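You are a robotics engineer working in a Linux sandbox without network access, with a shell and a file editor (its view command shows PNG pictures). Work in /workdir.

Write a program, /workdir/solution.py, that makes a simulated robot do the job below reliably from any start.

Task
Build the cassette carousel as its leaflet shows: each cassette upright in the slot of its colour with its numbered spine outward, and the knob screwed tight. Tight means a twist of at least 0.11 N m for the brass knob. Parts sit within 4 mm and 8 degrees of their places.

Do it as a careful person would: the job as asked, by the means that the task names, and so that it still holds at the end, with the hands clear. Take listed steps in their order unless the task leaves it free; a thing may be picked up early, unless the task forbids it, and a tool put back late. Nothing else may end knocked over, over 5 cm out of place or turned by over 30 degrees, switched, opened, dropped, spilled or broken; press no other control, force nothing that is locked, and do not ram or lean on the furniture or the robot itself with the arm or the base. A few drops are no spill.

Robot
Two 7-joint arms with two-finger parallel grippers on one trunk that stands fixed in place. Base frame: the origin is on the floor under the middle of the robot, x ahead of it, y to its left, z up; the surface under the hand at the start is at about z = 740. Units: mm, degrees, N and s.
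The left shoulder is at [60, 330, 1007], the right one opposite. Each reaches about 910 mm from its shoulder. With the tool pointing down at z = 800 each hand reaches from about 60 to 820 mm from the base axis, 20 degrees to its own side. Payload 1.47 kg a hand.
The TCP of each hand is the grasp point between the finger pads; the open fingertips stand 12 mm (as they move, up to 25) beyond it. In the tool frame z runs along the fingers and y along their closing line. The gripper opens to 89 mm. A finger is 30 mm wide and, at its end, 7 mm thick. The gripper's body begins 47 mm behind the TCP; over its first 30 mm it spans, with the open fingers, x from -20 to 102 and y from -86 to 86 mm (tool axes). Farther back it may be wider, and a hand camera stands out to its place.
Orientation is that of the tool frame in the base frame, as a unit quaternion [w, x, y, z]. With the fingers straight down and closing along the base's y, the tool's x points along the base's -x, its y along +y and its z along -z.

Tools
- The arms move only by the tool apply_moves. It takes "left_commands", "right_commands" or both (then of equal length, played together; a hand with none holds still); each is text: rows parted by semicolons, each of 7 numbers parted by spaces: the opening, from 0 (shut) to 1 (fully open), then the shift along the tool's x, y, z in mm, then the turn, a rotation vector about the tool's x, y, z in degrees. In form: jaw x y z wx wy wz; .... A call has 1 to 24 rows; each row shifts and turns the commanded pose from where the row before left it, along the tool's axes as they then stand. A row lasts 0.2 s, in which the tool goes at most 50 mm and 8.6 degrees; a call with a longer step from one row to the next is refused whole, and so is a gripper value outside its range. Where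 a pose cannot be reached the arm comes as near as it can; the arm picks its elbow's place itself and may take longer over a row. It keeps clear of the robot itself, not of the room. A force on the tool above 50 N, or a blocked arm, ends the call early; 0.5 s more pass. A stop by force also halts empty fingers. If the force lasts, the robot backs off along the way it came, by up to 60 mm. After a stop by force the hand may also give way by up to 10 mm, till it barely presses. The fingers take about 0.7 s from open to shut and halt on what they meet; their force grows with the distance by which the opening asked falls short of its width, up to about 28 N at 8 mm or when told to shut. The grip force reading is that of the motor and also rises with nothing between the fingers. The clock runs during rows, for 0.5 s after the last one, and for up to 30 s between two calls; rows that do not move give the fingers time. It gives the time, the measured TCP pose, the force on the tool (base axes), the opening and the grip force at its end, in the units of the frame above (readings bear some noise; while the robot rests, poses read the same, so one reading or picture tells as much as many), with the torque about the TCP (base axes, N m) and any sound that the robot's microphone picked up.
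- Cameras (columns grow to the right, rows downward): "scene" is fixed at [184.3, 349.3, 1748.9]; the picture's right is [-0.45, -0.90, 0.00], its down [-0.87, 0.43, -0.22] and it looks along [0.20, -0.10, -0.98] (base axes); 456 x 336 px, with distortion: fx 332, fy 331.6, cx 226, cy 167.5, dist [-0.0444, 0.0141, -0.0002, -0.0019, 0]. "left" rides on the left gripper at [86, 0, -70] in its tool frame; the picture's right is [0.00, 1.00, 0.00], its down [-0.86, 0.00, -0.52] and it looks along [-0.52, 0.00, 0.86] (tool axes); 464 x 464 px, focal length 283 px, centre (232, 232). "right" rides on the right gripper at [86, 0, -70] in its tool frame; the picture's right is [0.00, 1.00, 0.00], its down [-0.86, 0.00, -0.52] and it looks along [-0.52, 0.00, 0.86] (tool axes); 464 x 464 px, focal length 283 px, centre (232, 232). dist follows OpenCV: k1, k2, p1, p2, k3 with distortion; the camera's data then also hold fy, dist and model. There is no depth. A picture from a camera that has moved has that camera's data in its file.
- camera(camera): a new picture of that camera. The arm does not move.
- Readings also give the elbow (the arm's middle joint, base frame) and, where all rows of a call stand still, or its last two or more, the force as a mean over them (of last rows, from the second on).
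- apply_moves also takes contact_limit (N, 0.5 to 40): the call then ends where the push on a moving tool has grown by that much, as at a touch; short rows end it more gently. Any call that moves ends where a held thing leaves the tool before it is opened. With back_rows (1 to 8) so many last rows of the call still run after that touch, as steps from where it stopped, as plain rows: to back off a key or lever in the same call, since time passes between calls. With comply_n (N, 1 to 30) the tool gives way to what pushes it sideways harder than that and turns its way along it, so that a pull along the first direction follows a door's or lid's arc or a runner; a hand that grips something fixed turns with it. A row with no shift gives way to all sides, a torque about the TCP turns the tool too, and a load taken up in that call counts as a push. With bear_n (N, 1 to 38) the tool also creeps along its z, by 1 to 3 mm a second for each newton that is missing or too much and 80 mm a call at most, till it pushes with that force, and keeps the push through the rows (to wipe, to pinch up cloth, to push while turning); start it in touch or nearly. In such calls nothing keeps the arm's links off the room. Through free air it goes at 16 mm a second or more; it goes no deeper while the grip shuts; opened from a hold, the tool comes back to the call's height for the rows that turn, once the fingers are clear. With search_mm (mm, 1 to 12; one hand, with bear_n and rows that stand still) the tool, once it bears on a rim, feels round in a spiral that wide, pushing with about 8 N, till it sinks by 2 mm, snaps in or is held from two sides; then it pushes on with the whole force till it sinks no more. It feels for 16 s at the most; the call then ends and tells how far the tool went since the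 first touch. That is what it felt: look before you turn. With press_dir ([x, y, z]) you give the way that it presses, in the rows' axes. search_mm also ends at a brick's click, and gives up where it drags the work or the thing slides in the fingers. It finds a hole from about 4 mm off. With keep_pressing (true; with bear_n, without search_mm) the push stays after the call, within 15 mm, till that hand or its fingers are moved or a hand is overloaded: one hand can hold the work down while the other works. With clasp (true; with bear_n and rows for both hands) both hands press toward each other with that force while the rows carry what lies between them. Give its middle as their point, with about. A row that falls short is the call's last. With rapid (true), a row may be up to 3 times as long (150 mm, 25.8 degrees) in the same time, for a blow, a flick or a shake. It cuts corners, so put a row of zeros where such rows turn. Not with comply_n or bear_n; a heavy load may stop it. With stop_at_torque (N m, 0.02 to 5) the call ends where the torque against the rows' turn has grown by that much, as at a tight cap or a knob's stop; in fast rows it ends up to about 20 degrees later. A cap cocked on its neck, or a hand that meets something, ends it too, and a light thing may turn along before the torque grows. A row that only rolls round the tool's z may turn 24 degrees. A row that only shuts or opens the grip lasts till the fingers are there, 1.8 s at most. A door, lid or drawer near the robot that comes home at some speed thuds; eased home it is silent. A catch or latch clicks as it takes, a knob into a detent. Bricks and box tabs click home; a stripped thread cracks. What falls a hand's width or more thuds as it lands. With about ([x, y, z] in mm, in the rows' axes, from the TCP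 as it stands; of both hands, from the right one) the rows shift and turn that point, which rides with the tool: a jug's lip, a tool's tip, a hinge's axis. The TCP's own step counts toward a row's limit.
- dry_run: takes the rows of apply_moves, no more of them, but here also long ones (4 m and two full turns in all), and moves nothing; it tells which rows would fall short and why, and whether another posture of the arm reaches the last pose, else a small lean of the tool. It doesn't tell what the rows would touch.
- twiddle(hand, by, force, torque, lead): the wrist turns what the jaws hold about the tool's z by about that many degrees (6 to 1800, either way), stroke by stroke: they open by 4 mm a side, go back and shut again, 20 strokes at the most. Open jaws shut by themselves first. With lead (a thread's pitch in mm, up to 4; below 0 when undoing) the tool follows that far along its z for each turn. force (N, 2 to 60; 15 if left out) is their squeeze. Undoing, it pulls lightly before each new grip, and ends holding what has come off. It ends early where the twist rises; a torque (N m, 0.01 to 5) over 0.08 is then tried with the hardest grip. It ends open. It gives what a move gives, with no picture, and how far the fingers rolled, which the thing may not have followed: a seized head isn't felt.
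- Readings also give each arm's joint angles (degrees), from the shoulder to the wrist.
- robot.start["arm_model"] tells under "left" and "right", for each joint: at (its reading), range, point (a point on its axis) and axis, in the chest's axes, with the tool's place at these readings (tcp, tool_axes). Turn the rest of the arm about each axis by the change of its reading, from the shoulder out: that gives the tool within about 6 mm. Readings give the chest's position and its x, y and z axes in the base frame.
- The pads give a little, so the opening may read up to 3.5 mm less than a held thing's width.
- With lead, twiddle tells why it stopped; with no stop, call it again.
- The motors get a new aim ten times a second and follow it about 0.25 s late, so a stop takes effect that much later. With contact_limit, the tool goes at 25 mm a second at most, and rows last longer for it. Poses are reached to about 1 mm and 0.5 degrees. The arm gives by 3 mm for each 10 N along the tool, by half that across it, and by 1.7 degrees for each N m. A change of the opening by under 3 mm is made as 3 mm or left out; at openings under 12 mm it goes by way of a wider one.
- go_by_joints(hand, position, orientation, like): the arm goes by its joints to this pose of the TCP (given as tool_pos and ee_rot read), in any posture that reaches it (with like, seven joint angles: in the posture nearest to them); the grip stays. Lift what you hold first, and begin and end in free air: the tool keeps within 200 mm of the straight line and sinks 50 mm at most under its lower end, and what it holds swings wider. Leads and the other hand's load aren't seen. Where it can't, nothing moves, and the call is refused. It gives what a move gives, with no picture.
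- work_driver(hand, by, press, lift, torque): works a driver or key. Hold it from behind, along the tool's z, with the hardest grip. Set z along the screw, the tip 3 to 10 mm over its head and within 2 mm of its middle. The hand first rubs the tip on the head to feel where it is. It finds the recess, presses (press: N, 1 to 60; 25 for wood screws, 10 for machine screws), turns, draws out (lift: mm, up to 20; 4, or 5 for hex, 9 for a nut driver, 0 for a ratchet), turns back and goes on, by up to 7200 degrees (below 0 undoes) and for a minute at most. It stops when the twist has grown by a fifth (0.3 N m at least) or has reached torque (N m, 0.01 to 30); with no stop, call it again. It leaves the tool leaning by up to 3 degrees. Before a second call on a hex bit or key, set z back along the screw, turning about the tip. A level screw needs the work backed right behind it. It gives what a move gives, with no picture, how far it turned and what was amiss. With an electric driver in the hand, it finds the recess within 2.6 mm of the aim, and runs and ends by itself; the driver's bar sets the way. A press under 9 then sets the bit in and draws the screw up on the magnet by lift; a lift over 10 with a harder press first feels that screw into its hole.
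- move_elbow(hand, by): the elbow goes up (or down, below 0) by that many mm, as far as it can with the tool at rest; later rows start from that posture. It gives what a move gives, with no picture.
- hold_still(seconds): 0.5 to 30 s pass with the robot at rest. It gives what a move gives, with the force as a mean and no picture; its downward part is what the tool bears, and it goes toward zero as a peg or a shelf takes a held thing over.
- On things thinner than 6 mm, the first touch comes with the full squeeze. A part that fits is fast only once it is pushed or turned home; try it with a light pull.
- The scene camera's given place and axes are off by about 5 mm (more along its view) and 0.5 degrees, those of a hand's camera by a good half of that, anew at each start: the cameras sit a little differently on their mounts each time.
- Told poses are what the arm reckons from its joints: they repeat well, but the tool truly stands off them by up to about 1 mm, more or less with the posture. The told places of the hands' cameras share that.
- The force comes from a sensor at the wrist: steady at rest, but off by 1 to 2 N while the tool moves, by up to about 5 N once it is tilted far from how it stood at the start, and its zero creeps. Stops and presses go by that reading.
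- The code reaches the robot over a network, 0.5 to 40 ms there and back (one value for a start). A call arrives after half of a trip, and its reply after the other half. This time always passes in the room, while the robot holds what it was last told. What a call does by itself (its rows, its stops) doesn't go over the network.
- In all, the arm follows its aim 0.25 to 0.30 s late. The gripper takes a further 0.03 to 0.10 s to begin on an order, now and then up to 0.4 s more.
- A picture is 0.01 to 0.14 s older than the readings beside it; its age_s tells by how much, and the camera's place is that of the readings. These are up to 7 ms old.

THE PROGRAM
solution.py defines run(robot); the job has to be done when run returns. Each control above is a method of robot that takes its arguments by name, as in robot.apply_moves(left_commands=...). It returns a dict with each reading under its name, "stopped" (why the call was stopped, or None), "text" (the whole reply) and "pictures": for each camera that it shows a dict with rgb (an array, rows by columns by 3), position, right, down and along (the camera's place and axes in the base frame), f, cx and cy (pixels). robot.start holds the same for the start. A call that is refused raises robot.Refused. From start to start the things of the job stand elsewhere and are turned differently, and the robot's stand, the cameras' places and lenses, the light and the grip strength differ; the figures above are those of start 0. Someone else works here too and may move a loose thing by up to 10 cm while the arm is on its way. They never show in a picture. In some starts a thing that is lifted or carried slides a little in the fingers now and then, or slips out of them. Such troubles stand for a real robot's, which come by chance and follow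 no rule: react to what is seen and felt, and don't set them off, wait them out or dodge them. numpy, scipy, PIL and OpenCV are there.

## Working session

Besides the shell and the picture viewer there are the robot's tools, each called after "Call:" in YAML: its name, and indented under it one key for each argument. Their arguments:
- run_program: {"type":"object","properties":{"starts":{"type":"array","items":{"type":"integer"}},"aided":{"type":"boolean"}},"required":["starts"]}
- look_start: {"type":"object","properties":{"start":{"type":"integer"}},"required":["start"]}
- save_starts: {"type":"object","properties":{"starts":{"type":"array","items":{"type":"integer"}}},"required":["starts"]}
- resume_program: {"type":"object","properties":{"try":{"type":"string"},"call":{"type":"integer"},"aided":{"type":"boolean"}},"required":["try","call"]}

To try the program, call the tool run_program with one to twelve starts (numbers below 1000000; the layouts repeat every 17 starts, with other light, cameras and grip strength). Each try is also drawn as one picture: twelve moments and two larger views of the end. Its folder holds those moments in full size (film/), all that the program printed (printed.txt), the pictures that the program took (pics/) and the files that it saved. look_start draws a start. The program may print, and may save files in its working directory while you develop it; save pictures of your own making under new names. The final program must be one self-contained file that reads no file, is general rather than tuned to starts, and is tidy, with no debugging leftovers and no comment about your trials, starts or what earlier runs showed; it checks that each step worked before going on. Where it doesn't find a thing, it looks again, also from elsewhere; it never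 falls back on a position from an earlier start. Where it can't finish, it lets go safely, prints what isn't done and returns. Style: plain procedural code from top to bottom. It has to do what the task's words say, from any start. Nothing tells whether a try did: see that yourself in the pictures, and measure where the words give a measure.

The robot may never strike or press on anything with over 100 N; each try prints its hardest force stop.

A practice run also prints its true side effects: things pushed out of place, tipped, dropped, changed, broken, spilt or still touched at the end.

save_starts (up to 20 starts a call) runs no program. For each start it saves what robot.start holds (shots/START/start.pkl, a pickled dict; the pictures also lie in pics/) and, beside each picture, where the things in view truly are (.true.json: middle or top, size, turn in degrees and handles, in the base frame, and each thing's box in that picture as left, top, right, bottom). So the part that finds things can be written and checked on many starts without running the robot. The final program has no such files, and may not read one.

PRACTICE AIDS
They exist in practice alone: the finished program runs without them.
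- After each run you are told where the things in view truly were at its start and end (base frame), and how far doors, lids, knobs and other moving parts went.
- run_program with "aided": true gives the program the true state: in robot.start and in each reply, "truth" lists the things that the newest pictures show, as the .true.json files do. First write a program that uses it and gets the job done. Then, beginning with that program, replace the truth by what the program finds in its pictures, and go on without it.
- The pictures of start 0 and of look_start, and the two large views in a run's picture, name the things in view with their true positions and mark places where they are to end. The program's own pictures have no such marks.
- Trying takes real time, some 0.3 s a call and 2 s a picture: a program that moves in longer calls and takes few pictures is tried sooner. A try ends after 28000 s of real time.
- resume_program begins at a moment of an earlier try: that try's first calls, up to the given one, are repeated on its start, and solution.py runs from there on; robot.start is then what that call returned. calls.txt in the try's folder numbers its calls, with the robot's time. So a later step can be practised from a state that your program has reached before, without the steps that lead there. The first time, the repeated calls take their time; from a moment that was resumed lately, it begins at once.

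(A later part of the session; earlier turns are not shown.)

View /workdir/runs/025_start7/film.png

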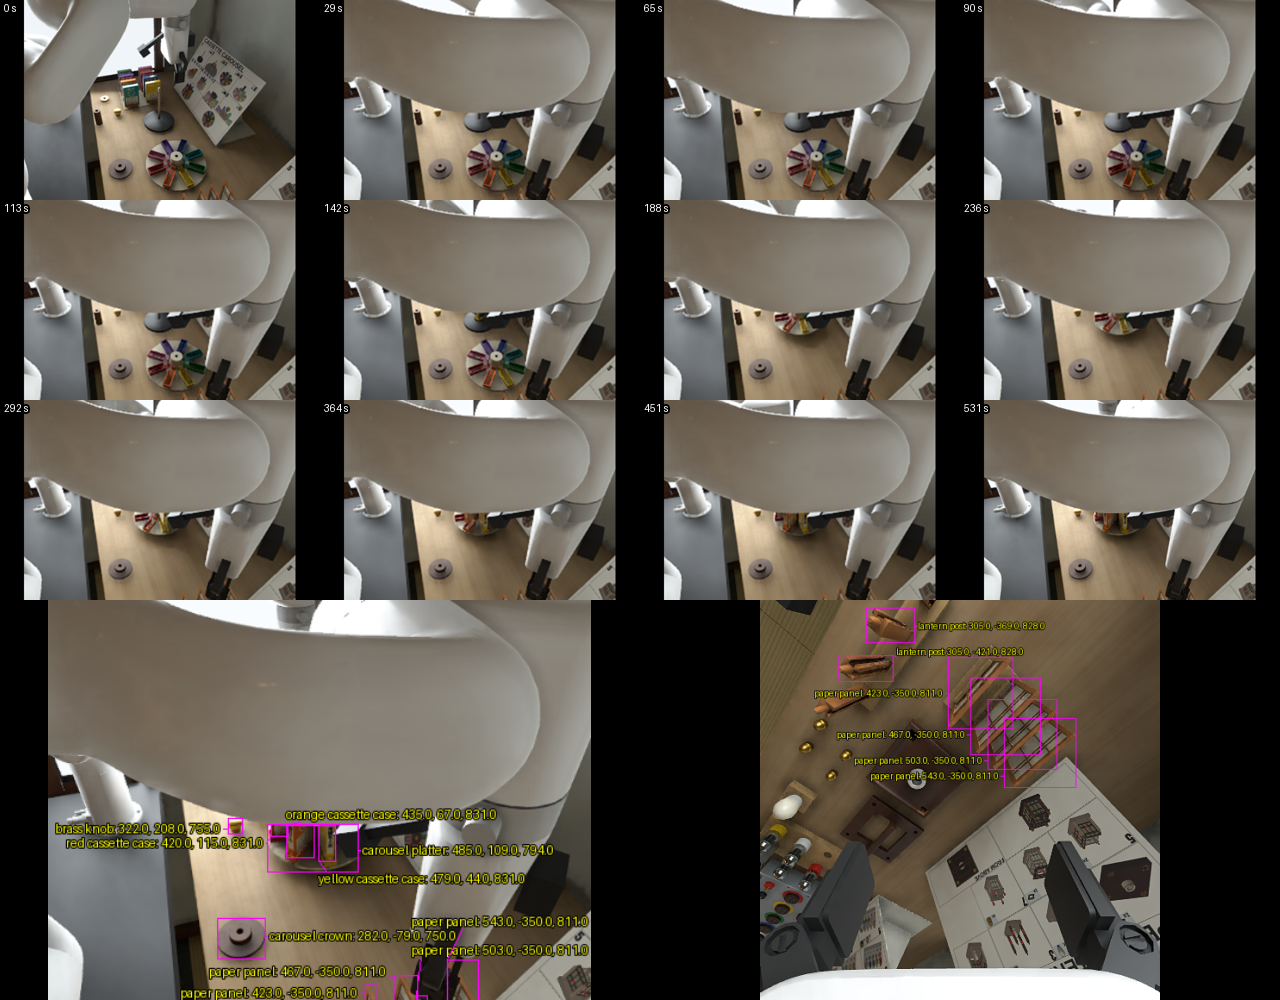

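```bash
cd /workdir && ls && wc -l src/*.py && cat mk.sh && cat src/a_head.py src/b_arm.py
```

```text
__pycache__
ba.py
base.py
crop.py
data
dims.pkl
ds.py
e1.py
e10.py
e11.py
e12.py
e2.py
e3.py
e4.py
e5.py
e6.py
e7.py
e8.py
e9.py
ed.py
fit.py
fit2.py
lay.pkl
lay.py
lens.pkl
m1.py
m2.py
mk.sh
mock.py
mont.py
ov1.py
ov2.py
pics
pr.sh
runs
s7.pkl
shots
sift.py
solution.py
src
start0
t1.py
t2.py
t3.py
t_ik.py
v
  113 src/a_head.py
  157 src/b_arm.py
   97 src/c_shapes.py
  204 src/d_vision.py
   37 src/dev_log.py
   32 src/dev_survey.py
   81 src/e_find.py
  173 src/f_room.py
  158 src/g_watch.py
  188 src/h_hands.py
  171 src/i_job.py
 1411 total
#!/bin/bash
cd /workdir/src; cat [a-z]_*.py "$@" > ../solution.py; python3 -m py_compile ../solution.py
"""Build the cassette carousel as its leaflet shows.

Order: bearing, platter and column onto the foot's spindle, the eight cassettes
into their slots, then the crown, and the knob screwed tight.

Units are mm, degrees and N, in the base frame. A thing's pose is a 4x4 matrix
with its origin in the middle of its underside. A hand's stance is
[x, y, z, heading, tilt]: the heading is the way its camera side faces, and the
tilt leans the fingers that way, so that they always close along a level line.
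"""
from types import SimpleNamespace

import cv2
import numpy as np
from scipy.optimize import linear_sum_assignment
from scipy.spatial import ConvexHull, Delaunay, KDTree
from scipy.spatial.transform import Rotation

TABLE = 740.0
FULL_GAP = 89.0
UP = np.array([0.0, 0.0, 1.0])
ALL_ROUND = np.arange(0, 360, 10)
CAMERA = np.array([86.0, 0.0, -70.0])              # in the tool frame
SIGHT = np.array([-0.516, 0.0, 0.857])


class Trouble(Exception):
    """A step did not work; the message says what was seen or felt."""


# ---------------------------------------------------------------- geometry

def unit(v):
    return v / np.maximum(np.linalg.norm(v, axis=-1, keepdims=True), 1e-9)


def wrap(angle):
    return (angle + 180.0) % 360.0 - 180.0


def azimuth(v):
    v = np.asarray(v)
    return np.degrees(np.arctan2(v[..., 1], v[..., 0]))


def level(angle):
    """The level unit vector with this azimuth."""
    a = np.radians(angle)
    return np.stack([np.cos(a), np.sin(a), np.zeros_like(a)], -1)


def pose_at(position, yaw=0.0, pitch=0.0, roll=0.0):
    pose = np.eye(4)
    pose[:3, :3] = Rotation.from_euler("ZYX", [yaw, pitch, roll], degrees=True).as_matrix()
    pose[:3, 3] = position
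    return pose


def placed(pose, points):
    return np.asarray(points) @ pose[:3, :3].T + pose[:3, 3]


def tool_axes(heading, tilt):
    """The tool's axes as matrix columns, for one stance or many."""
    ahead, lean = level(heading), np.radians(tilt)[..., None]
    x = ahead * np.cos(lean) + UP * np.sin(lean)
    z = ahead * np.sin(lean) - UP * np.cos(lean)
    return np.stack([x, np.cross(z, x), z], -1)


def tool_pose(stance):
    pose = np.eye(4)
    pose[:3, :3] = tool_axes(stance[3], stance[4])
    pose[:3, 3] = stance[:3]
    return pose


def raised(stance, by):
    return stance + np.array([0, 0, by, 0, 0])


def stances_with(point, at, headings, tilts):
    """All stances of these headings and tilts that bring a point of the tool to a place."""
    heading, tilt = (g.ravel() for g in np.meshgrid(np.asarray(headings, float), np.asarray(tilts, float)))
    return np.column_stack([at - tool_axes(heading, tilt) @ np.asarray(point, float), heading, tilt])


def swung(stances, axis, angle):
    """The stances turned about an upright axis."""
    out = np.array(stances, float)
    out[..., :3] = placed(pose_at(axis, angle), out[..., :3] - axis)
    out[..., 3] += angle
    return out


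def apart(pose, other):
    return np.linalg.norm(pose[:3, 3] - other[:3, 3])


def lean_of(pose):
    return np.degrees(np.arccos(np.clip(pose[2, 2], -1, 1)))


def in_steps(stances, step, turn=8.0):
    """The way through these stances, cut into short steps; the first stance is left out."""
    out = []
    for a, b in zip(stances[:-1], stances[1:]):
        d = b - a
        d[3] = wrap(d[3])
        count = int(np.ceil(max(np.linalg.norm(d[:3]) / step, np.hypot(d[3], d[4]) / turn, 1)))
        out += [a + d * k / count for k in range(1, count + 1)]
    return np.array(out)


# ---------------------------------------------------------------- the arms

def arm_of(start, hand):
    """One arm's joint axes and tool in the base frame, at the joint angles of the start."""
    model = start["arm_model"][hand]
    chest, chest_axes = np.array(start["chest position"]), np.array(start["chest axes"])
    points = chest + np.array(model["point"]) @ chest_axes
    axes = unit(np.array(model["axis"]) @ chest_axes)
    tool = (np.array(model["tool_axes"]) @ chest_axes).T
    return SimpleNamespace(
        points=points, axes=axes, at=np.array(model["at"]), limits=np.array(model["range"]),
        tcp=chest + np.array(model["tcp"]) @ chest_axes, tool=tool, shoulder=points[0],
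        hand=hand, outboard=np.sign(points[0, 1]), gap=start[hand + "_finger_gap"])


def bearing_from(arm, points):
    return azimuth(np.asarray(points)[..., :2] - arm.shoulder[:2])


def links(arm, joints):
    """Joint points, joint axes and the tool for each row of joint angles."""
    turn, shift = np.tile(np.eye(3), (len(joints), 1, 1)), np.zeros((len(joints), 3))
    points, axes = [], []
    for k in range(7):
        points.append(turn @ arm.points[k] + shift)
        axes.append(turn @ arm.axes[k])
        turn = Rotation.from_rotvec(axes[k] * (joints[:, k, None] - arm.at[k]), degrees=True).as_matrix() @ turn
        shift = points[k] - turn @ arm.points[k]
    return SimpleNamespace(points=np.stack(points, 1), axes=np.stack(axes, 1),
                           tcp=turn @ arm.tcp + shift, tool=turn @ arm.tool)


def postures(arm, stances, seed=None):
    """Joint angles for each stance, with the elbow up and no farther out than the shoulder.

    Also gives the room that is left, in degrees, to the joints' ends and to the
    stretched elbow and wrist; it is below zero where the stance can't be had.
    """
    wanted = tool_axes(stances[:, 3], stances[:, 4])
    outward = bearing_from(arm, stances)
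    if seed is None:
        seed = np.tile([0.0, 5, 0, 105, 0, 70, 0], (len(stances), 1))
        seed[:, 0] = -arm.outboard * outward
        seed[:, 6] = arm.outboard * wrap(stances[:, 3] - outward)
    joints = np.array(seed, float)
    for _ in range(30):
        now = links(arm, joints)
        moves = np.cross(now.axes, now.tcp[:, None] - now.points) * np.pi / 180
        turn = Rotation.from_matrix(wanted @ now.tool.transpose(0, 2, 1)).as_rotvec(degrees=True)
        miss = np.hstack([stances[:, :3] - now.tcp, 4 * turn])
        elbow_out = np.maximum((now.points[:, 3, 1] - arm.shoulder[1]) * arm.outboard + 15, 0)
        elbow_moves = np.cross(now.axes, now.points[:, 3:4] - now.points)[..., 1] * np.pi / 180 * arm.outboard
        elbow_moves *= (np.arange(7) < 3) * (elbow_out > 0)[:, None]
        wishes = np.stack([0.03 * elbow_moves, np.broadcast_to(0.02 * np.eye(7)[2], joints.shape)], -1)
        slope = np.concatenate([moves, 4 * now.axes, wishes], -1)
        error = np.column_stack([miss, -0.03 * elbow_out, -0.02 * joints[:, 2]])
        damping = 1e-3 + 0.05 * np.linalg.norm(miss, axis=1)
        normal = slope @ slope.transpose(0, 2, 1) + damping[:, None, None] * np.eye(7)
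        step = np.linalg.solve(normal, slope @ error[..., None])[..., 0]
        joints += step / np.maximum(np.abs(step).max(1, keepdims=True) / 15, 1)
    room = np.min([*(joints - arm.limits[:, 0]).T - 8, *(arm.limits[:, 1] - joints).T - 8,
                   joints[:, 3] - 42, np.abs(joints[:, 5]) - 12], axis=0)
    return joints, np.where(np.linalg.norm(miss, axis=1) < 2, room, -100)


def fingertip(gap):
    """How far the fingertips stand beyond the TCP at this opening."""
    return np.interp(gap, [0, 18, 40, 54, 67, 89], [25.0, 25.3, 24.2, 22.5, 19.6, 12.3])


def reading(job, what):
    return np.array(job.reply[f"{job.arm.hand}_{what}"], float)


def measured_pose(job):
    w, x, y, z = reading(job, "ee_rot")
    pose = np.eye(4)
    pose[:3, :3] = Rotation.from_quat([x, y, z, w]).as_matrix()
    pose[:3, 3] = reading(job, "tool_pos")
    return pose


def stance_now(job):
    pose = measured_pose(job)
    return np.array([*pose[:3, 3], azimuth(pose[:3, 1]) + 90, np.degrees(np.arctan2(pose[2, 0], -pose[2, 2]))])


def call(job, control, **arguments):
    """Use one of the robot's controls; gives the reason why it stopped early, or None."""
    try:
        job.reply = getattr(job.robot, control)(**arguments)
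    except job.robot.Refused as refusal:
        raise Trouble(f"a move was refused: {refusal}") from None
    trace(job, control, arguments)
    if job.held and reading(job, "finger_gap") < job.width - 7:
        name, job.held = job.held, None
        job.poses[name] = measured_pose(job) @ job.grip
        job.lost.add(name)
        raise Trouble(f"the {name} left the fingers")
    return job.reply["stopped"]


def send(job, rows, **options):
    """Play rows of shifts and turns in the tool's axes."""
    jaw = job.arm.gap / FULL_GAP
    for first in range(0, len(rows), 24):
        text = "; ".join(" ".join(f"{v:.3f}" for v in (jaw, *row)) for row in rows[first:first + 24])
        stopped = call(job, "apply_moves", **{job.arm.hand + "_commands": text}, **options)
        if stopped:
            return stopped
    return None


def shift(job, by, step, **options):
    """Shift the hand by so much in the base frame, in rows of this length."""
    count = max(int(np.ceil(np.linalg.norm(by) / step)), 1)
    return send(job, [[*np.asarray(by) @ measured_pose(job)[:3, :3] / count, 0, 0, 0]] * count, **options)


def follow(job, stances, step=30.0, **options):
    """Go through the stances in straight lines, from where the hand is measured to be."""
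    rows, last = [], measured_pose(job)
    for stance in in_steps([stance_now(job), *stances], step, turn=7.0):
        pose = tool_pose(stance)
        change = np.linalg.inv(last) @ pose
        turn = Rotation.from_matrix(change[:3, :3]).as_rotvec(degrees=True)
        parts = int(np.ceil(max(np.linalg.norm(turn), 1e-6) / 8.4))
        rows += [[*change[:3, 3] / parts, *turn / parts]] * parts
        last = pose
    return send(job, rows, **options)


def go(job, stance, step=30.0, **options):
    """Go straight to a stance through free air."""
    for _ in range(3):
        stopped = follow(job, [stance], step, **options)
        miss = np.linalg.norm(stance_now(job)[:3] - stance[:3])
        if stopped or miss < 2.5:
            break
    if stopped or miss > 8:
        raise Trouble(f"the hand didn't get where it should: {stopped or 'out of reach'}")


def swing_to(job, joints):
    chain = links(job.arm, joints[None])
    x, y, z, w = Rotation.from_matrix(chain.tool[0]).as_quat().tolist()
    stopped = call(job, "go_by_joints", hand=job.arm.hand, position=chain.tcp[0].tolist(),
                   orientation=[w, x, y, z], like=joints.tolist())
    if stopped:
        raise Trouble(f"the arm was stopped on its way: {stopped}")


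def set_gap(job, gap):
    if gap != job.arm.gap:
        job.arm.gap = gap
        send(job, [[0] * 6])
```

```bash
cd /workdir && cat src/c_shapes.py src/d_vision.py
```

```text
# ---------------------------------------------------------------- shapes of the parts

def convex(corners):
    """A convex piece: its bounding planes, and points along its edges with the two faces at each."""
    hull = ConvexHull(corners)
    normals, rows = hull.equations[:, :3], []
    for face, (vertices, neighbours) in enumerate(zip(hull.simplices, hull.neighbors)):
        for k, other in enumerate(neighbours):
            if other > face and normals[face] @ normals[other] < 0.99999:
                a, b = hull.points[np.delete(vertices, k)]
                count = int(np.ceil(np.linalg.norm(b - a) / 4))
                rows += [[a + (b - a) * (i + 0.5) / count, (b - a) / count, normals[face], normals[other]]
                         for i in range(count)]
    return SimpleNamespace(planes=np.unique(hull.equations.round(5), axis=0), edges=np.array(rows),
                           corners=hull.points)


def lathe(*profile):
    """A round piece from (radius, height) pairs."""
    sides = 24 if max(r for r, _ in profile) < 8 else 48
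    ring = level(np.arange(sides) * 360 / sides) * (1 + (np.pi / sides) ** 2 / 3)
    return convex(np.vstack([ring * r + UP * z for r, z in profile]))


def block(xs, ys, zs, yaw=0.0):
    return convex(placed(pose_at([0, 0, 0], yaw), [[x, y, z] for x in xs for y in ys for z in zs]))


def shape(*pieces):
    corners = np.vstack([p.corners for p in pieces])
    return SimpleNamespace(pieces=pieces, edges=np.vstack([p.edges for p in pieces]), corners=corners,
                           height=corners[:, 2].max(), radius=np.linalg.norm(corners[:, :2], axis=1).max())


def moved_piece(piece, pose):
    normals = piece.planes[:, :3] @ pose[:3, :3].T
    edges = piece.edges @ pose[:3, :3].T
    edges[:, 0] += pose[:3, 3]
    return SimpleNamespace(planes=np.column_stack([normals, piece.planes[:, 3] - normals @ pose[:3, 3]]),
                           edges=edges, corners=placed(pose, piece.corners))


def bore(height):
    return lathe((5.5, -0.05), (5.5, height + 0.05))


def trough(yaw):
    """One of the platter's slots: two side walls, the outer wall and the inner tab."""
    return [block((45, 102), (9.3, 11.8), (3, 20.3), yaw), block((45, 102), (-9.3, -11.8), (3, 20.3), yaw),
            block((102, 104.9), (-12.5, 12.5), (3, 20.8), yaw), block((26.8, 29.3), (-8.2, 8.2), (3, 20.8), yaw)]


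SLOTS = ["red", "orange", "yellow", "green", "teal", "blue", "purple", "pink"]    # anticlockwise
HUES = np.array([357, 27, 49, 130, 182, 222, 270, 330])
CASSETTE = shape(block((-34.5, 34.5), (-8.3, 8.3), (0, 109)))                      # the spine faces +x
CASSETTE_TOP = shape(block((-34.5, 34.5), (-8.3, 8.3), (108.9, 109)))
RACK_PLACES = [(x, y, 4) for x in (-52, 52) for y in (-69, -23, 23, 69)]
RACK_TOPS = shape(*[block((x - 34.5, x + 34.5), (y - 8.3, y + 8.3), (z + 108.9, z + 109)) for x, y, z in RACK_PLACES])
LEAFLET = shape(convex(np.array([[x, y, z] for y in (-210, 210) for x, z in ((0, 0), (193, 0), (186, 265))], float)))
DISC = [lathe((107.8, 0), (107.8, 5.3)), lathe((20.8, 1), (20.8, 46.3)), bore(46.3)]
SHAPES = {
    "foot": shape(lathe((66, 0), (66, 9.6), (63.5, 12.3), (12, 20.5)),
                  lathe((4.9, 15), (4.9, 170)), lathe((4.2, 165), (4.2, 180.5), (3.2, 181.5))),
    "bearing": shape(lathe((20.5, 0), (20.5, 11.3)), bore(11.3)),
    "platter": shape(*DISC, *[piece for k in range(8) for piece in trough(45 * k)]),
    "column": shape(lathe((13.7, 0), (13.7, 72)), bore(72)),
    "crown": shape(lathe((41.8, 0), (41.8, 5.7)), lathe((19.8, 1), (19.8, 19.8)), bore(19.8)),
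    "knob": shape(lathe((11.2, 0), (11.2, 16)), lathe((13.7, 13), (15.8, 16), (15.8, 25.8), (13.6, 29), (6.3, 31))),
    **{colour: CASSETTE for colour in SLOTS}}

# Where each part belongs on the carousel, whose x runs along the red slot.
SEATS = {
    **{name: pose_at([0, 0, z]) for name, z in
       (("foot", 0), ("bearing", 20.5), ("platter", 32), ("column", 78), ("crown", 150), ("knob", 170))},
    **{colour: pose_at(level(45 * k) * 66 + 37 * UP, 45 * k) for k, colour in enumerate(SLOTS)}}
ORDER = ["foot", "bearing", "platter", "column", "green", "yellow", "orange", "red",
         "pink", "purple", "blue", "teal", "crown", "knob"]
STUD_TOP, SHOULDER, SLOT_LIP = TABLE + 182, TABLE + 170, TABLE + 53

# How wide each part is where it's gripped, and how far above its underside the fingers end.
GRIPS = {"foot": (9.8, 150), "bearing": (41, 1.5), "platter": (41.6, 27.7), "column": (27.4, 50),
         "crown": (39.6, 7.5), "knob": (31.6, 10.5), **{colour: (16.6, 82) for colour in SLOTS}}


def shape_of(job, name):
    """A part's shape; the foot's takes in what has been put on its spindle."""
    if name != "foot":
        return SHAPES[name]
    return shape(*[moved_piece(piece, SEATS[part]) for part in ["foot", *job.built[1:]] if part not in SLOTS
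                   for piece in SHAPES[part].pieces])


def pose_of(job, name):
    if name == job.held:
        return measured_pose(job) @ job.grip
    return job.poses["foot"] @ SEATS[name] if name in job.built else job.poses[name]

# ---------------------------------------------------------------- pictures

def corrected(view, lens):
    """The camera's true axes (as rows) and place, given how it sits off its told mount."""
    axes = Rotation.from_rotvec(lens[3:], degrees=True).as_matrix().T @ view.told_axes
    return axes, view.told_position + lens[:3] @ view.told_axes


def project(view, points):
    seen = (points - view.position.astype(points.dtype)) @ view.axes.T.astype(points.dtype)
    return seen[..., :2] * (view.focal / np.maximum(seen[..., 2:], 1)) + view.centre.astype(points.dtype)


def sample(image, pixels):
    flat = pixels.reshape(-1, pixels.shape[-2], 2).astype(np.float32)
    values = [cv2.remap(image, flat[k:k + 30000], None, cv2.INTER_LINEAR) for k in range(0, len(flat), 30000)]
    return np.concatenate(values).reshape(*pixels.shape[:-1], -1)


def clear_of_fingers(view, tool, gap):
    """A mask of the pixels that the hand's own fingers and body leave free."""
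    mask = np.ones(view.rgb.shape[:2], np.uint8)
    tip, inner = fingertip(gap), gap / 2
    parts = [[(x, y, -44) for x in (-30, 24) for y in (-55, 55)] + [(x, y, -68) for x in (-30, 24) for y in (-55, 55)]]
    for side in (-1, 1):
        parts.append([(x, side * (inner + y), tip + z) for x in (-16, 16)
                      for y, z in ((-0.5, 1), (8, 1), (13, -14), (13, -42), (-0.5, -42))])
        parts.append([(x, side * (inner + y), z) for x in (-14, 14)
                      for y, z in ((0, tip - 38), (16, tip - 36), (44, -50), (44, -64), (-inner + 4, -56))])
    for corners in parts:
        pixels = project(view, placed(tool, np.array(corners, float)))
        cv2.fillConvexPoly(mask, cv2.convexHull(pixels.round().astype(np.int32)), 0)
    return cv2.erode(mask, np.ones((5, 5), np.uint8), borderValue=0).astype(np.float32)


def make_view(picture, lens, tool, gap):
    """A picture with its camera, and maps of its edges' directions that don't depend on the light."""
    view = SimpleNamespace(
        told_axes=np.array([picture["right"], picture["down"], picture["along"]]),
        told_position=np.array(picture["position"]), focal=float(picture["f"]),
        centre=np.array([picture["cx"] - 0.5, picture["cy"] - 0.5]), tool=tool,
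        rgb=cv2.GaussianBlur(picture["rgb"].astype(np.float32), (0, 0), 0.7))
    view.axes, view.position = corrected(view, lens)
    free = clear_of_fingers(view, tool, gap)
    slope = (cv2.Scharr(view.rgb, -1, 1, 0) + 1j * cv2.Scharr(view.rgb, -1, 0, 1)) / 32
    doubled = np.sum(slope ** 2, -1)
    energy = np.abs(doubled).astype(np.float32)
    floor = (1.5 + 0.02 * view.rgb.mean(-1)) ** 2
    around = cv2.GaussianBlur(energy, (0, 0), 3.0) + floor
    doubled = doubled / np.sqrt((energy + floor) * around) * free
    view.sharp = np.dstack([doubled.real, doubled.imag, free]).astype(np.float32)
    view.soft = cv2.GaussianBlur(view.sharp, (0, 0), 1.6) * np.float32([1.6, 1.6, 1])
    return view


def look(job):
    send(job, [[0] * 6])
    picture = job.robot.camera(camera=job.arm.hand)["pictures"][job.arm.hand]
    keep(job, picture)
    return make_view(picture, job.lens, measured_pose(job), float(reading(job, "finger_gap")))


def hidden(points, eye, pieces):
    """Which points have one of these pieces between them and the eye."""
    out = np.zeros(len(points), bool)
    for piece in pieces:
        depth = points @ piece.planes[:, :3].T + piece.planes[:, 3] + 0.02
        rate = (eye - points) @ piece.planes[:, :3].T
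        crossing = -depth / np.where(np.abs(rate) < 1e-9, 1e-9, rate)
        enters = np.where(rate < 0, crossing, 0).max(1)
        leaves = np.where(rate >= 0, crossing, 1).min(1)
        out |= np.maximum(enters, 0) < leaves
    return out


def outline(model, pose, view, blockers=()):
    """The model's visible edge points, each with its doubled direction in the picture and its weight."""
    eye = placed(np.linalg.inv(pose), view.position)
    points, tangents, first, second = model.edges.transpose(1, 0, 2)
    facing = [np.sum(normals * (eye - points), -1) > 0 for normals in (first, second)]
    rim = facing[0] != facing[1]
    keep = np.flatnonzero(rim | (facing[0] & (np.sum(first * second, -1) < 0.3)))
    keep = keep[~hidden(points[keep], eye, model.pieces)]
    for other, other_pose in blockers:
        back = np.linalg.inv(other_pose)
        keep = keep[~hidden(placed(back @ pose, points[keep]), placed(back, view.position), other.pieces)]
    world = placed(pose, points[keep])
    run = project(view, placed(pose, points[keep] + tangents[keep])) - project(view, world)
    normal = run[:, 1] - 1j * run[:, 0]
    weight = np.minimum(np.abs(normal), 12) * np.where(rim[keep], 1.0, 0.5)
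    doubled = np.exp(2j * np.angle(normal)) * weight
    return world.astype(np.float32), np.column_stack([doubled.real, doubled.imag, weight]).astype(np.float32)


def match(view, edge_map, points, weights):
    """For each set of outline points: the edge evidence found, and the length of outline in view."""
    if not len(weights):
        return np.zeros((2, len(points)))
    found = np.einsum("knc,nc->ck", sample(edge_map, project(view, points)), weights)
    return np.array([found[0] + found[1], found[2]])


def in_view(view, point, margin=40):
    pixel = project(view, np.asarray(point, float))
    return bool(np.all(pixel > -margin) and np.all(pixel < np.array(view.rgb.shape[1::-1]) + margin))


def scan(model, views, spots, poses):
    """Try the model, lying as in each of the poses, at every spot; gives the fits, spots by poses."""
    sums = np.zeros((2, len(spots), len(poses)))
    tiles = np.unique(spots[:, :2] // 60, axis=0, return_inverse=True)[1].ravel()
    for tile in range(tiles.max() + 1):
        members = np.flatnonzero(tiles == tile)
        middle = spots[members].mean(0)
        shifts = (spots[members] - middle)[:, None].astype(np.float32)
        for view in views:
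            if in_view(view, middle):
                for k, pose in enumerate(poses):
                    points, weights = outline(model, pose_at(middle) @ pose, view)
                    stride = len(points) // 70 + 1
                    sums[:, members, k] += match(view, view.soft, points[::stride] + shifts, weights[::stride] * stride)
    return sums[0] / (sums[1] + 4 * model.radius)


def refine(model, pose, views, spread, axes=np.eye(3), blockers=()):
    """The best fit near this pose, and the pose that gives it. The spread is how far to shift along and turn about the axes."""
    random = np.random.default_rng(0)
    spread = np.array(spread, float)
    pivot = placed(pose, [0, 0, model.height / 2])

    def moved(change):
        out = np.eye(4)
        out[:3, :3] = Rotation.from_rotvec(axes @ change[3:], degrees=True).as_matrix()
        out[:3, 3] = pivot - out[:3, :3] @ pivot + axes @ change[:3]
        return out @ pose

    mean, scatter = np.zeros(6), np.diag(spread)
    for turn in range(12):
        if turn % 4 == 0:
            base, lines = mean, [outline(model, moved(mean), view, blockers) for view in views]
        changes = mean + random.standard_normal((160, 6)) @ scatter
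        shift, spin = (np.float32((changes - base)[:, k:k + 3] @ axes.T)[:, None] for k in (0, 3))
        sums = sum(match(view, view.soft if turn < 3 else view.sharp,
                         points + shift + np.cross(np.radians(spin), points - np.float32(pivot + axes @ base[:3])), weights)
                   for view, (points, weights) in zip(views, lines))
        fits = sums[0] / (sums[1] + model.radius * min(len(views), 4))
        best = np.argsort(0.01 * np.sum((changes / np.maximum(spread, 1e-9)) ** 2, 1) - fits)[:20]
        scatter = 1.1 * np.linalg.qr((changes[best] - (changes[best].mean(0) + mean) / 2) / np.sqrt(20), "r")
        mean = changes[best].mean(0)
    return float(fits[best].mean()), moved(mean)



def edge_misses(view, points, weights, reach):
    """For outline points: how far across the outline the picture's edge lies, in pixels, how plain
    that edge is, and how the miss changes as the point moves along the camera's axes."""
    half = np.arctan2(weights[:, 1], weights[:, 0]) / 2
    normals = np.column_stack([np.cos(half), np.sin(half)])
    steps = np.arange(-reach, reach + 0.1, 0.5)
    found = sample(view.sharp, project(view, points)[:, None] + steps[:, None] * normals[:, None])
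    strength = np.einsum("nsc,nc->ns", found, weights * [1, 1, 0]) / np.maximum(weights[:, 2:], 1e-6)
    peaks = (strength[:, 1:-1] > strength[:, :-2]) & (strength[:, 1:-1] >= strength[:, 2:])
    best = np.argmax(peaks * strength[:, 1:-1] * np.exp(-0.7 * (steps[1:-1] / reach) ** 2), 1)
    rows = np.arange(len(points))
    before, top, after = (strength[rows, best + k] for k in range(3))
    miss = steps[best + 1] + 0.25 * (after - before) / np.maximum(2 * top - before - after, 1e-6)
    plain = peaks[rows, best] * np.clip(top - 0.4, 0, 1) * weights[:, 2] * (found[..., 2].min(1) > 0.9)
    seen = (points - view.position) @ view.axes.T
    slope = np.column_stack([normals, -np.sum(normals * seen[:, :2], 1) / seen[:, 2]]) * view.focal / seen[:, 2:]
    return np.clip(miss, -reach, reach), plain * (seen[:, 2] > 30), slope, seen


def calibrate(views, things, lens, reaches=(6, 5, 4, 3, 2.5, 2, 2)):
    """How the camera sits on its mount, from things at rest on the table seen from several sides.

    The things, as [model, pose] pairs, and the views are corrected along the way.
    """
    prior = np.concatenate([[3, 3, 3, 0.3, 0.3, 0.3], np.tile([20, 20, 0.5, 10], len(things)),
                            np.tile([0.4, 0.4, 0.4, 0.04, 0.04, 0.04], len(views))])
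    state = np.zeros(len(prior))
    state[:6] = lens
    first = [pose for _, pose in things]
    of_view = 6 + 4 * len(things) + 6 * np.arange(len(views))[:, None] + np.arange(6)
    for reach in reaches:
        normal, pull = np.diag(1.0 / prior ** 2), -state / prior ** 2
        for view, own in zip(views, of_view):
            view.axes, view.position = corrected(view, state[:6] + state[own])
            for k, (model, pose) in enumerate(things):
                if not in_view(view, pose[:3, 3]):
                    continue
                points, weights = outline(model, pose, view)
                miss, plain, slope, seen = edge_misses(view, points, weights, reach)
                camera = -np.hstack([slope, np.radians(np.cross(seen, slope))])
                shift = slope @ view.axes
                jacobian = np.column_stack([camera, camera, shift, np.radians(np.cross(points - pose[:3, 3], shift)[:, 2])])
                trust = 0.2 * plain / (1 + (3 * miss / reach) ** 2) ** 2
                columns = np.concatenate([np.arange(6), own, 6 + 4 * k + np.arange(4)])
                normal[np.ix_(columns, columns)] += jacobian.T @ (jacobian * trust[:, None])
                pull[columns] += jacobian.T @ (trust * miss)
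        state += np.linalg.solve(normal, pull)
        for thing, pose, change in zip(things, first, state[6:6 + 4 * len(things)].reshape(-1, 4)):
            thing[1] = pose_at(pose[:3, 3] + change[:3], change[3]) @ pose_at(-pose[:3, 3]) @ pose
    return state[:6]
```

```bash
cd /workdir && cat src/e_find.py src/f_room.py
```

```text
# ---------------------------------------------------------------- finding the parts

def grid(low, high, step, z=TABLE):
    x, y = np.meshgrid(np.arange(low[0], high[0], step), np.arange(low[1], high[1], step))
    return np.column_stack([x.ravel(), y.ravel(), np.full(x.size, z)])


def colours_at(view, points):
    """The colour at each point; not a number where the picture doesn't show it."""
    pixels = project(view, points)[:, None]
    return np.where(sample(view.sharp, pixels)[:, 0, 2:] > 0.9, sample(view.rgb, pixels)[:, 0], np.nan)


def tint_at(views, points):
    """Hue and saturation at each point as one complex number, the median of the pictures that show it."""
    rgb = np.ma.masked_invalid([colours_at(view, points) for view in views])
    turned = rgb.dot(np.exp(2j * np.pi * np.arange(3) / 3)) / (rgb.max(-1) + 8)
    return (np.ma.median(turned.real, 0) + 1j * np.ma.median(turned.imag, 0)).filled(0)


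def tint_of(views, pose, low, high):
    """The tint of a patch of a thing, given by two of its corners."""
    patch = np.random.default_rng(0).uniform(low, high, (30, 3))
    return tint_at(views, placed(pose, patch)).mean()


def candidates(model, views, spots, poses, count, blockers=()):
    """The best few places for the model among the spots, each refined, as (fit, pose), best first."""
    fits, found = scan(model, views, spots, poses), []
    while len(found) < count and fits.max() > 0.1:
        spot, k = np.unravel_index(fits.argmax(), fits.shape)
        pose = pose_at(spots[spot]) @ poses[k]
        near = [view for view in views if in_view(view, spots[spot], 100)]
        found.append(refine(model, pose, near, [3, 3, 0, 0, 0, 4 * (len(poses) > 1)], blockers=blockers))
        fits[np.linalg.norm(spots - spots[spot], axis=1) < 25] = 0
    return sorted(found, key=lambda pair: -pair[0])


def with_red_ahead(pose, views, lift=0.0, filled=()):
    """A pose on the platter's axis, turned by whole slots so that its x runs along the red one."""
    tints = [[tint_of(views, pose @ pose_at(lift * UP, 45 * k), (50, -6, z), (95, 6, z)) for k in range(8)] for z in (12, 114)]
    agree = [sum(np.real(tints[colour in filled][(k + i) % 8] * np.exp(-1j * np.radians(HUES[i])))
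                 for i, colour in enumerate(SLOTS)) for k in range(8)]
    agree[0] += 0.3
    return pose @ pose_at([0, 0, 0], 45 * np.argmax(agree))


def find_platter(views, spots):
    for _, pose in candidates(shape(*DISC), views, spots, [np.eye(4)], 1):
        turns = [pose_at([0, 0, 0], yaw) for yaw in range(0, 45, 2)]
        for fit, pose in candidates(SHAPES["platter"], views, pose[None, :3, 3], turns, 1):
            return fit, with_red_ahead(pose, views)
    return 0, None


def spine_lightness(views, pose):
    """How light the narrow side on a cassette's +x looks: the spine has a label, the back is dark."""
    patch = placed(pose, np.random.default_rng(0).uniform((34.5, -6, 80), (34.5, 6, 106), (30, 3)))
    facing = [view for view in views if unit(view.position - patch[0]) @ pose[:3, 0] > 0.15]
    seen = np.ma.masked_invalid([colours_at(view, patch) / np.median(view.rgb) for view in facing])
    return float(np.ma.median(seen.max(-1))) if seen.count() else 1.0


def find_rack(views, spots):
    """The rack by the tops of its cassettes; gives its pose, and the pose of each colour."""
    vivid = spots[np.abs(tint_at(views, spots + 113 * UP) - tint_at(views, spots[::50]).mean()) > 0.3]
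    crowd = KDTree(vivid).query_ball_point(spots, 100, return_length=True)
    spots = spots[crowd > 0.75 * crowd.max()]
    for fit, rack in candidates(RACK_TOPS, views, spots, [pose_at([0, 0, 0], yaw) for yaw in range(0, 180, 4)], 3):
        places = [rack @ pose_at(place) for place in RACK_PLACES]
        turned = [place @ pose_at([0, 0, 0], 180) for place in places]
        if sum(spine_lightness(views, a) - spine_lightness(views, b) for a, b in zip(places, turned)) < 0:
            places = turned
        tints = np.array([tint_of(views, place, (-28, -5, 109), (28, 5, 109)) for place in places])
        off = np.abs(wrap(np.degrees(np.angle(tints))[:, None] - HUES))
        which, colours = linear_sum_assignment(off ** 2)
        log("rack", len(spots), fit, off[which, colours], [round(spine_lightness(views, a), 1) for a in places])
        if off[which, colours].max() < 25:
            return rack, {SLOTS[k]: places[i] for i, k in zip(which, colours)}
    return None, {}

# ---------------------------------------------------------------- room to move
# What stands on the table is taken as upright prisms with rounded corners:
# rows of x, y, yaw, half length, half width, rounding and top.

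TABLE_TOP = [0, 0, 0, 5000, 5000, 0, TABLE]


def prisms_of(model, pose):
    rows = []
    for piece in model.pieces:
        corners = placed(pose, piece.corners)
        plan = cv2.convexHull(corners[:, :2].astype(np.float32))
        (x, y), (length, width), yaw = cv2.minAreaRect(plan)
        rounding = min(length, width) / 2 * (cv2.contourArea(plan) < 0.82 * length * width)
        rows.append([x, y, yaw, length / 2 - rounding, width / 2 - rounding, rounding, corners[:, 2].max()])
    return rows


def fixtures(leaflet, rack, platter, shoulder):
    """What stays put: the leaflet, the rack, the walls beside and behind them, the arm's base and the other kit."""
    steps = [[*placed(leaflet, [97 + 15.5 * k, 0, 0])[:2], azimuth(leaflet[:3, 0]), 97 - 15.5 * k, 210, 0, TABLE + 44.2 * (k + 1)]
             for k in range(6)]
    return [*steps,
            [*rack[:2, 3], azimuth(rack[:3, 0]), 98, 90, 0, TABLE + 28],
            [0, rack[1, 3] + 189 + 1000, 0, 5000, 1000, 0, 3000],
            [leaflet[0, 3] + 260 + 1000, 0, 0, 1000, 5000, 0, 3000],
            [*shoulder[:2], 0, 0, 0, 70, shoulder[2]],
            [0, platter[1, 3] - 140 - 1000, 0, 5000, 1000, 0, TABLE + 185]]


def obstacles(job, without=()):
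    names = [name for name in job.poses if name not in (job.held, *without, *job.lost)]
    return np.array([*job.fixtures, *[row for name in names for row in prisms_of(SHAPES[name], pose_of(job, name))]])


def plan_distance(points, prisms):
    """From each point to each prism, seen from above."""
    x, y = points[..., 0, None] - prisms[:, 0], points[..., 1, None] - prisms[:, 1]
    cos, sin = np.cos(np.radians(prisms[:, 2])), np.sin(np.radians(prisms[:, 2]))
    along, across = np.abs(x * cos + y * sin) - prisms[:, 3], np.abs(y * cos - x * sin) - prisms[:, 4]
    return outside(along, across) - prisms[:, 5]


def outside(a, b):
    return np.hypot(np.maximum(a, 0), np.maximum(b, 0)) + np.minimum(np.maximum(a, b), 0)


def finger_balls(gap):
    """Balls that fill the fingers, as rows of x, y, z and radius in the tool frame."""
    return np.array([[x * (15 - r), side * (gap / 2 + r), fingertip(gap) - depth, r] for side in (-1, 1) for x in (-1, 0, 1)
                     for depth, r in ((3.5, 3.5), (11, 4.5), (21, 6), (33, 6))])


def body_balls(gap):
    knuckles = [[0, side * (gap / 2 + y), z, r] for side in (-1, 1) for y, z, r in ((13, -24, 10), (20, -40, 13), (27, -58, 15))]
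    return np.array([*knuckles, [0, -28, -69, 22], [0, 0, -69, 22], [0, 28, -69, 22], [0, -20, -110, 32], [0, 20, -110, 32],
                     [0, 0, -150, 48], [0, 0, -200, 45], [0, 0, -250, 45], [0, 0, -290, 48],
                     [-38, 0, -102, 24], [92, 0, -80, 25], [62, 0, -104, 16]], float)


def on_tool(chain, balls):
    centres = chain.tcp[:, None] + balls[:, :3] @ chain.tool.transpose(0, 2, 1)
    return np.concatenate([centres, np.broadcast_to(balls[:, 3:], (*centres.shape[:2], 1))], -1)


def arm_balls(chain, gap):
    """Balls that fill the hand's body and the forearm, for each posture."""
    elbow, wrist = chain.points[:, 3:4], chain.points[:, 5:6]
    centres = np.hstack([elbow + (wrist - elbow) * np.linspace(0, 1, 6)[:, None], elbow + 70 * chain.axes[:, 3:4]])
    return np.hstack([on_tool(chain, body_balls(gap)), np.dstack([centres, np.full(centres.shape[:2], 55)])])


def clearance(balls, prisms, wider=0.0):
    """For each set of balls, the least distance to each prism."""
    balls, prisms = balls.astype(np.float32), prisms.astype(np.float32)
    return (outside(plan_distance(balls, prisms) - wider, balls[..., 2:3] - prisms[:, 6]) - balls[..., 3:]).min(1)


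def crowding(distances, margin):
    return np.sum(np.maximum(1 - distances / margin, 0) ** 2, -1)


def choose(job, ways, gap, prisms, liking=0.0, beside=(), spare=0.0):
    """The best of these ways that the arm can go, or None.

    A way is a few stances. It must keep clear of the prisms throughout, and at
    its first stance also of those beside it, with some mm and degrees to spare.
    """
    worth, joints = np.zeros(len(ways)) + liking, None
    least = np.full(len(ways), 15.0)
    for k in range(ways.shape[1]):
        joints, room = postures(job.arm, ways[:, k], joints)
        keep = room > spare
        ways, joints, worth, least = ways[keep], joints[keep], worth[keep], np.minimum(least, room)[keep]
        if not len(ways):
            return None
        chain, around = links(job.arm, joints), np.vstack([prisms, TABLE_TOP, *(beside if k == 0 else ())])
        fingers = clearance(on_tool(chain, finger_balls(gap)), around)
        body = clearance(arm_balls(chain, gap), around)
        worth -= 10 * crowding(fingers, 8) + 25 * crowding(body, 25)
        worth -= 0.04 * np.abs(joints - reading(job, "joint angles")).max(1) * (k == 0)
        keep = (fingers.min(1) > 0) & (body.min(1) > 3 + spare / 2)
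        ways, joints, worth, least = ways[keep], joints[keep], worth[keep], least[keep]
        if not len(ways):
            return None
    return ways[np.argmax(worth + least)]


def with_lift(stances, by):
    return np.stack([stances, raised(stances, by)], 1)


def rising(arm, stance, heights, seed=None):
    """Stances and postures straight above this stance, at these heights or as near as the arm gets."""
    stances = np.tile(stance, (len(heights), 1))
    stances[:, 2] = np.maximum(heights, stance[2])
    if seed is None:
        seed = postures(arm, stance[None])[0][0]
    joints, room = postures(arm, stances, np.tile(seed, (len(heights), 1)))
    last = np.maximum(np.cumsum(np.cumprod(room > -6)) - 1, 0)
    return stances[last], joints[last]


def along_joints(route, step):
    pairs = zip(route[:-1], route[1:])
    return np.vstack([np.linspace(a, b, int(np.abs((b - a) / [1, 1, 1, 1, 1.5, 1.5, 2]).max() / step) + 2)[1:] for a, b in pairs])


def travel(job, goal):
    """Go up as far as is needed, over to the goal by the joints, and down to it."""
    arm, now, prisms = job.arm, stance_now(job), np.vstack([obstacles(job), TABLE_TOP])
    heights = np.arange(min(now[2], goal[2]), max(now[2], goal[2], TABLE + 380) + 1, 20)
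    ups, firsts = rising(arm, now, heights, reading(job, "joint angles"))
    _, lasts = rising(arm, goal, heights)
    middle = arm.shoulder + 430 * level(-25 * arm.outboard)
    _, middles = rising(arm, np.array([*middle[:2], heights[0], -25 * arm.outboard, 0]), heights)
    load = finger_balls(max(arm.gap, job.width * bool(job.held)))
    if job.held:
        points = placed(job.grip, SHAPES[job.held].edges[:, 0])
        points = points[::len(points) // 150 + 1]
        load = np.vstack([load, np.column_stack([points, np.full(len(points), 2)])])
    best = (np.inf,)
    for height, up, first, last, between in zip(heights, ups, firsts, lasts, middles):
        for via in ([], [np.append(between[:6], first[6]), np.append(between[:6], last[6])]):
            cost = 0.05 * (height - heights[0]) + 4 * len(via)
            if cost < best[0]:
                chain = links(arm, np.vstack([first, along_joints([first, *via, last], 2.0)]))
                balls = np.hstack([on_tool(chain, load), arm_balls(chain, arm.gap)])
                near = prisms[plan_distance(chain.tcp, prisms).min(0) < 350]
                cost += 100 * crowding(clearance(balls, near, wider=25).min(0), 20)
                if cost < best[0]:
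                    best = (cost, up, [*via, last], clearance(balls, near).min())
    cost, up, route, least = best
    log("  travel", now, "to", goal, "up", up[2], "via", len(route) - 1, "cost", cost, "least", least)
    if least < 0:
        raise Trouble("there is no free way for the hand")
    if up[2] > now[2] + 2:
        go(job, up)
    for joints in along_joints([reading(job, "joint angles"), *route], 35.0):
        swing_to(job, joints)
    go(job, goal)


def look_at(job, spot, distance, side=0.0):
    """A picture of a spot from above, taken with the camera about this far round from the arm's line."""
    options = stances_with(CAMERA + distance * SIGHT, spot, ALL_ROUND, [0, 10, 20, 30, 40])
    off = np.abs(wrap(options[:, 3] - bearing_from(job.arm, spot) - side))
    way = choose(job, options[:, None], job.arm.gap, obstacles(job), -0.5 * off - 0.5 * np.abs(options[:, 4] - 25))
    if way is None:
        return []
    travel(job, way[0])
    return [look(job)]
```

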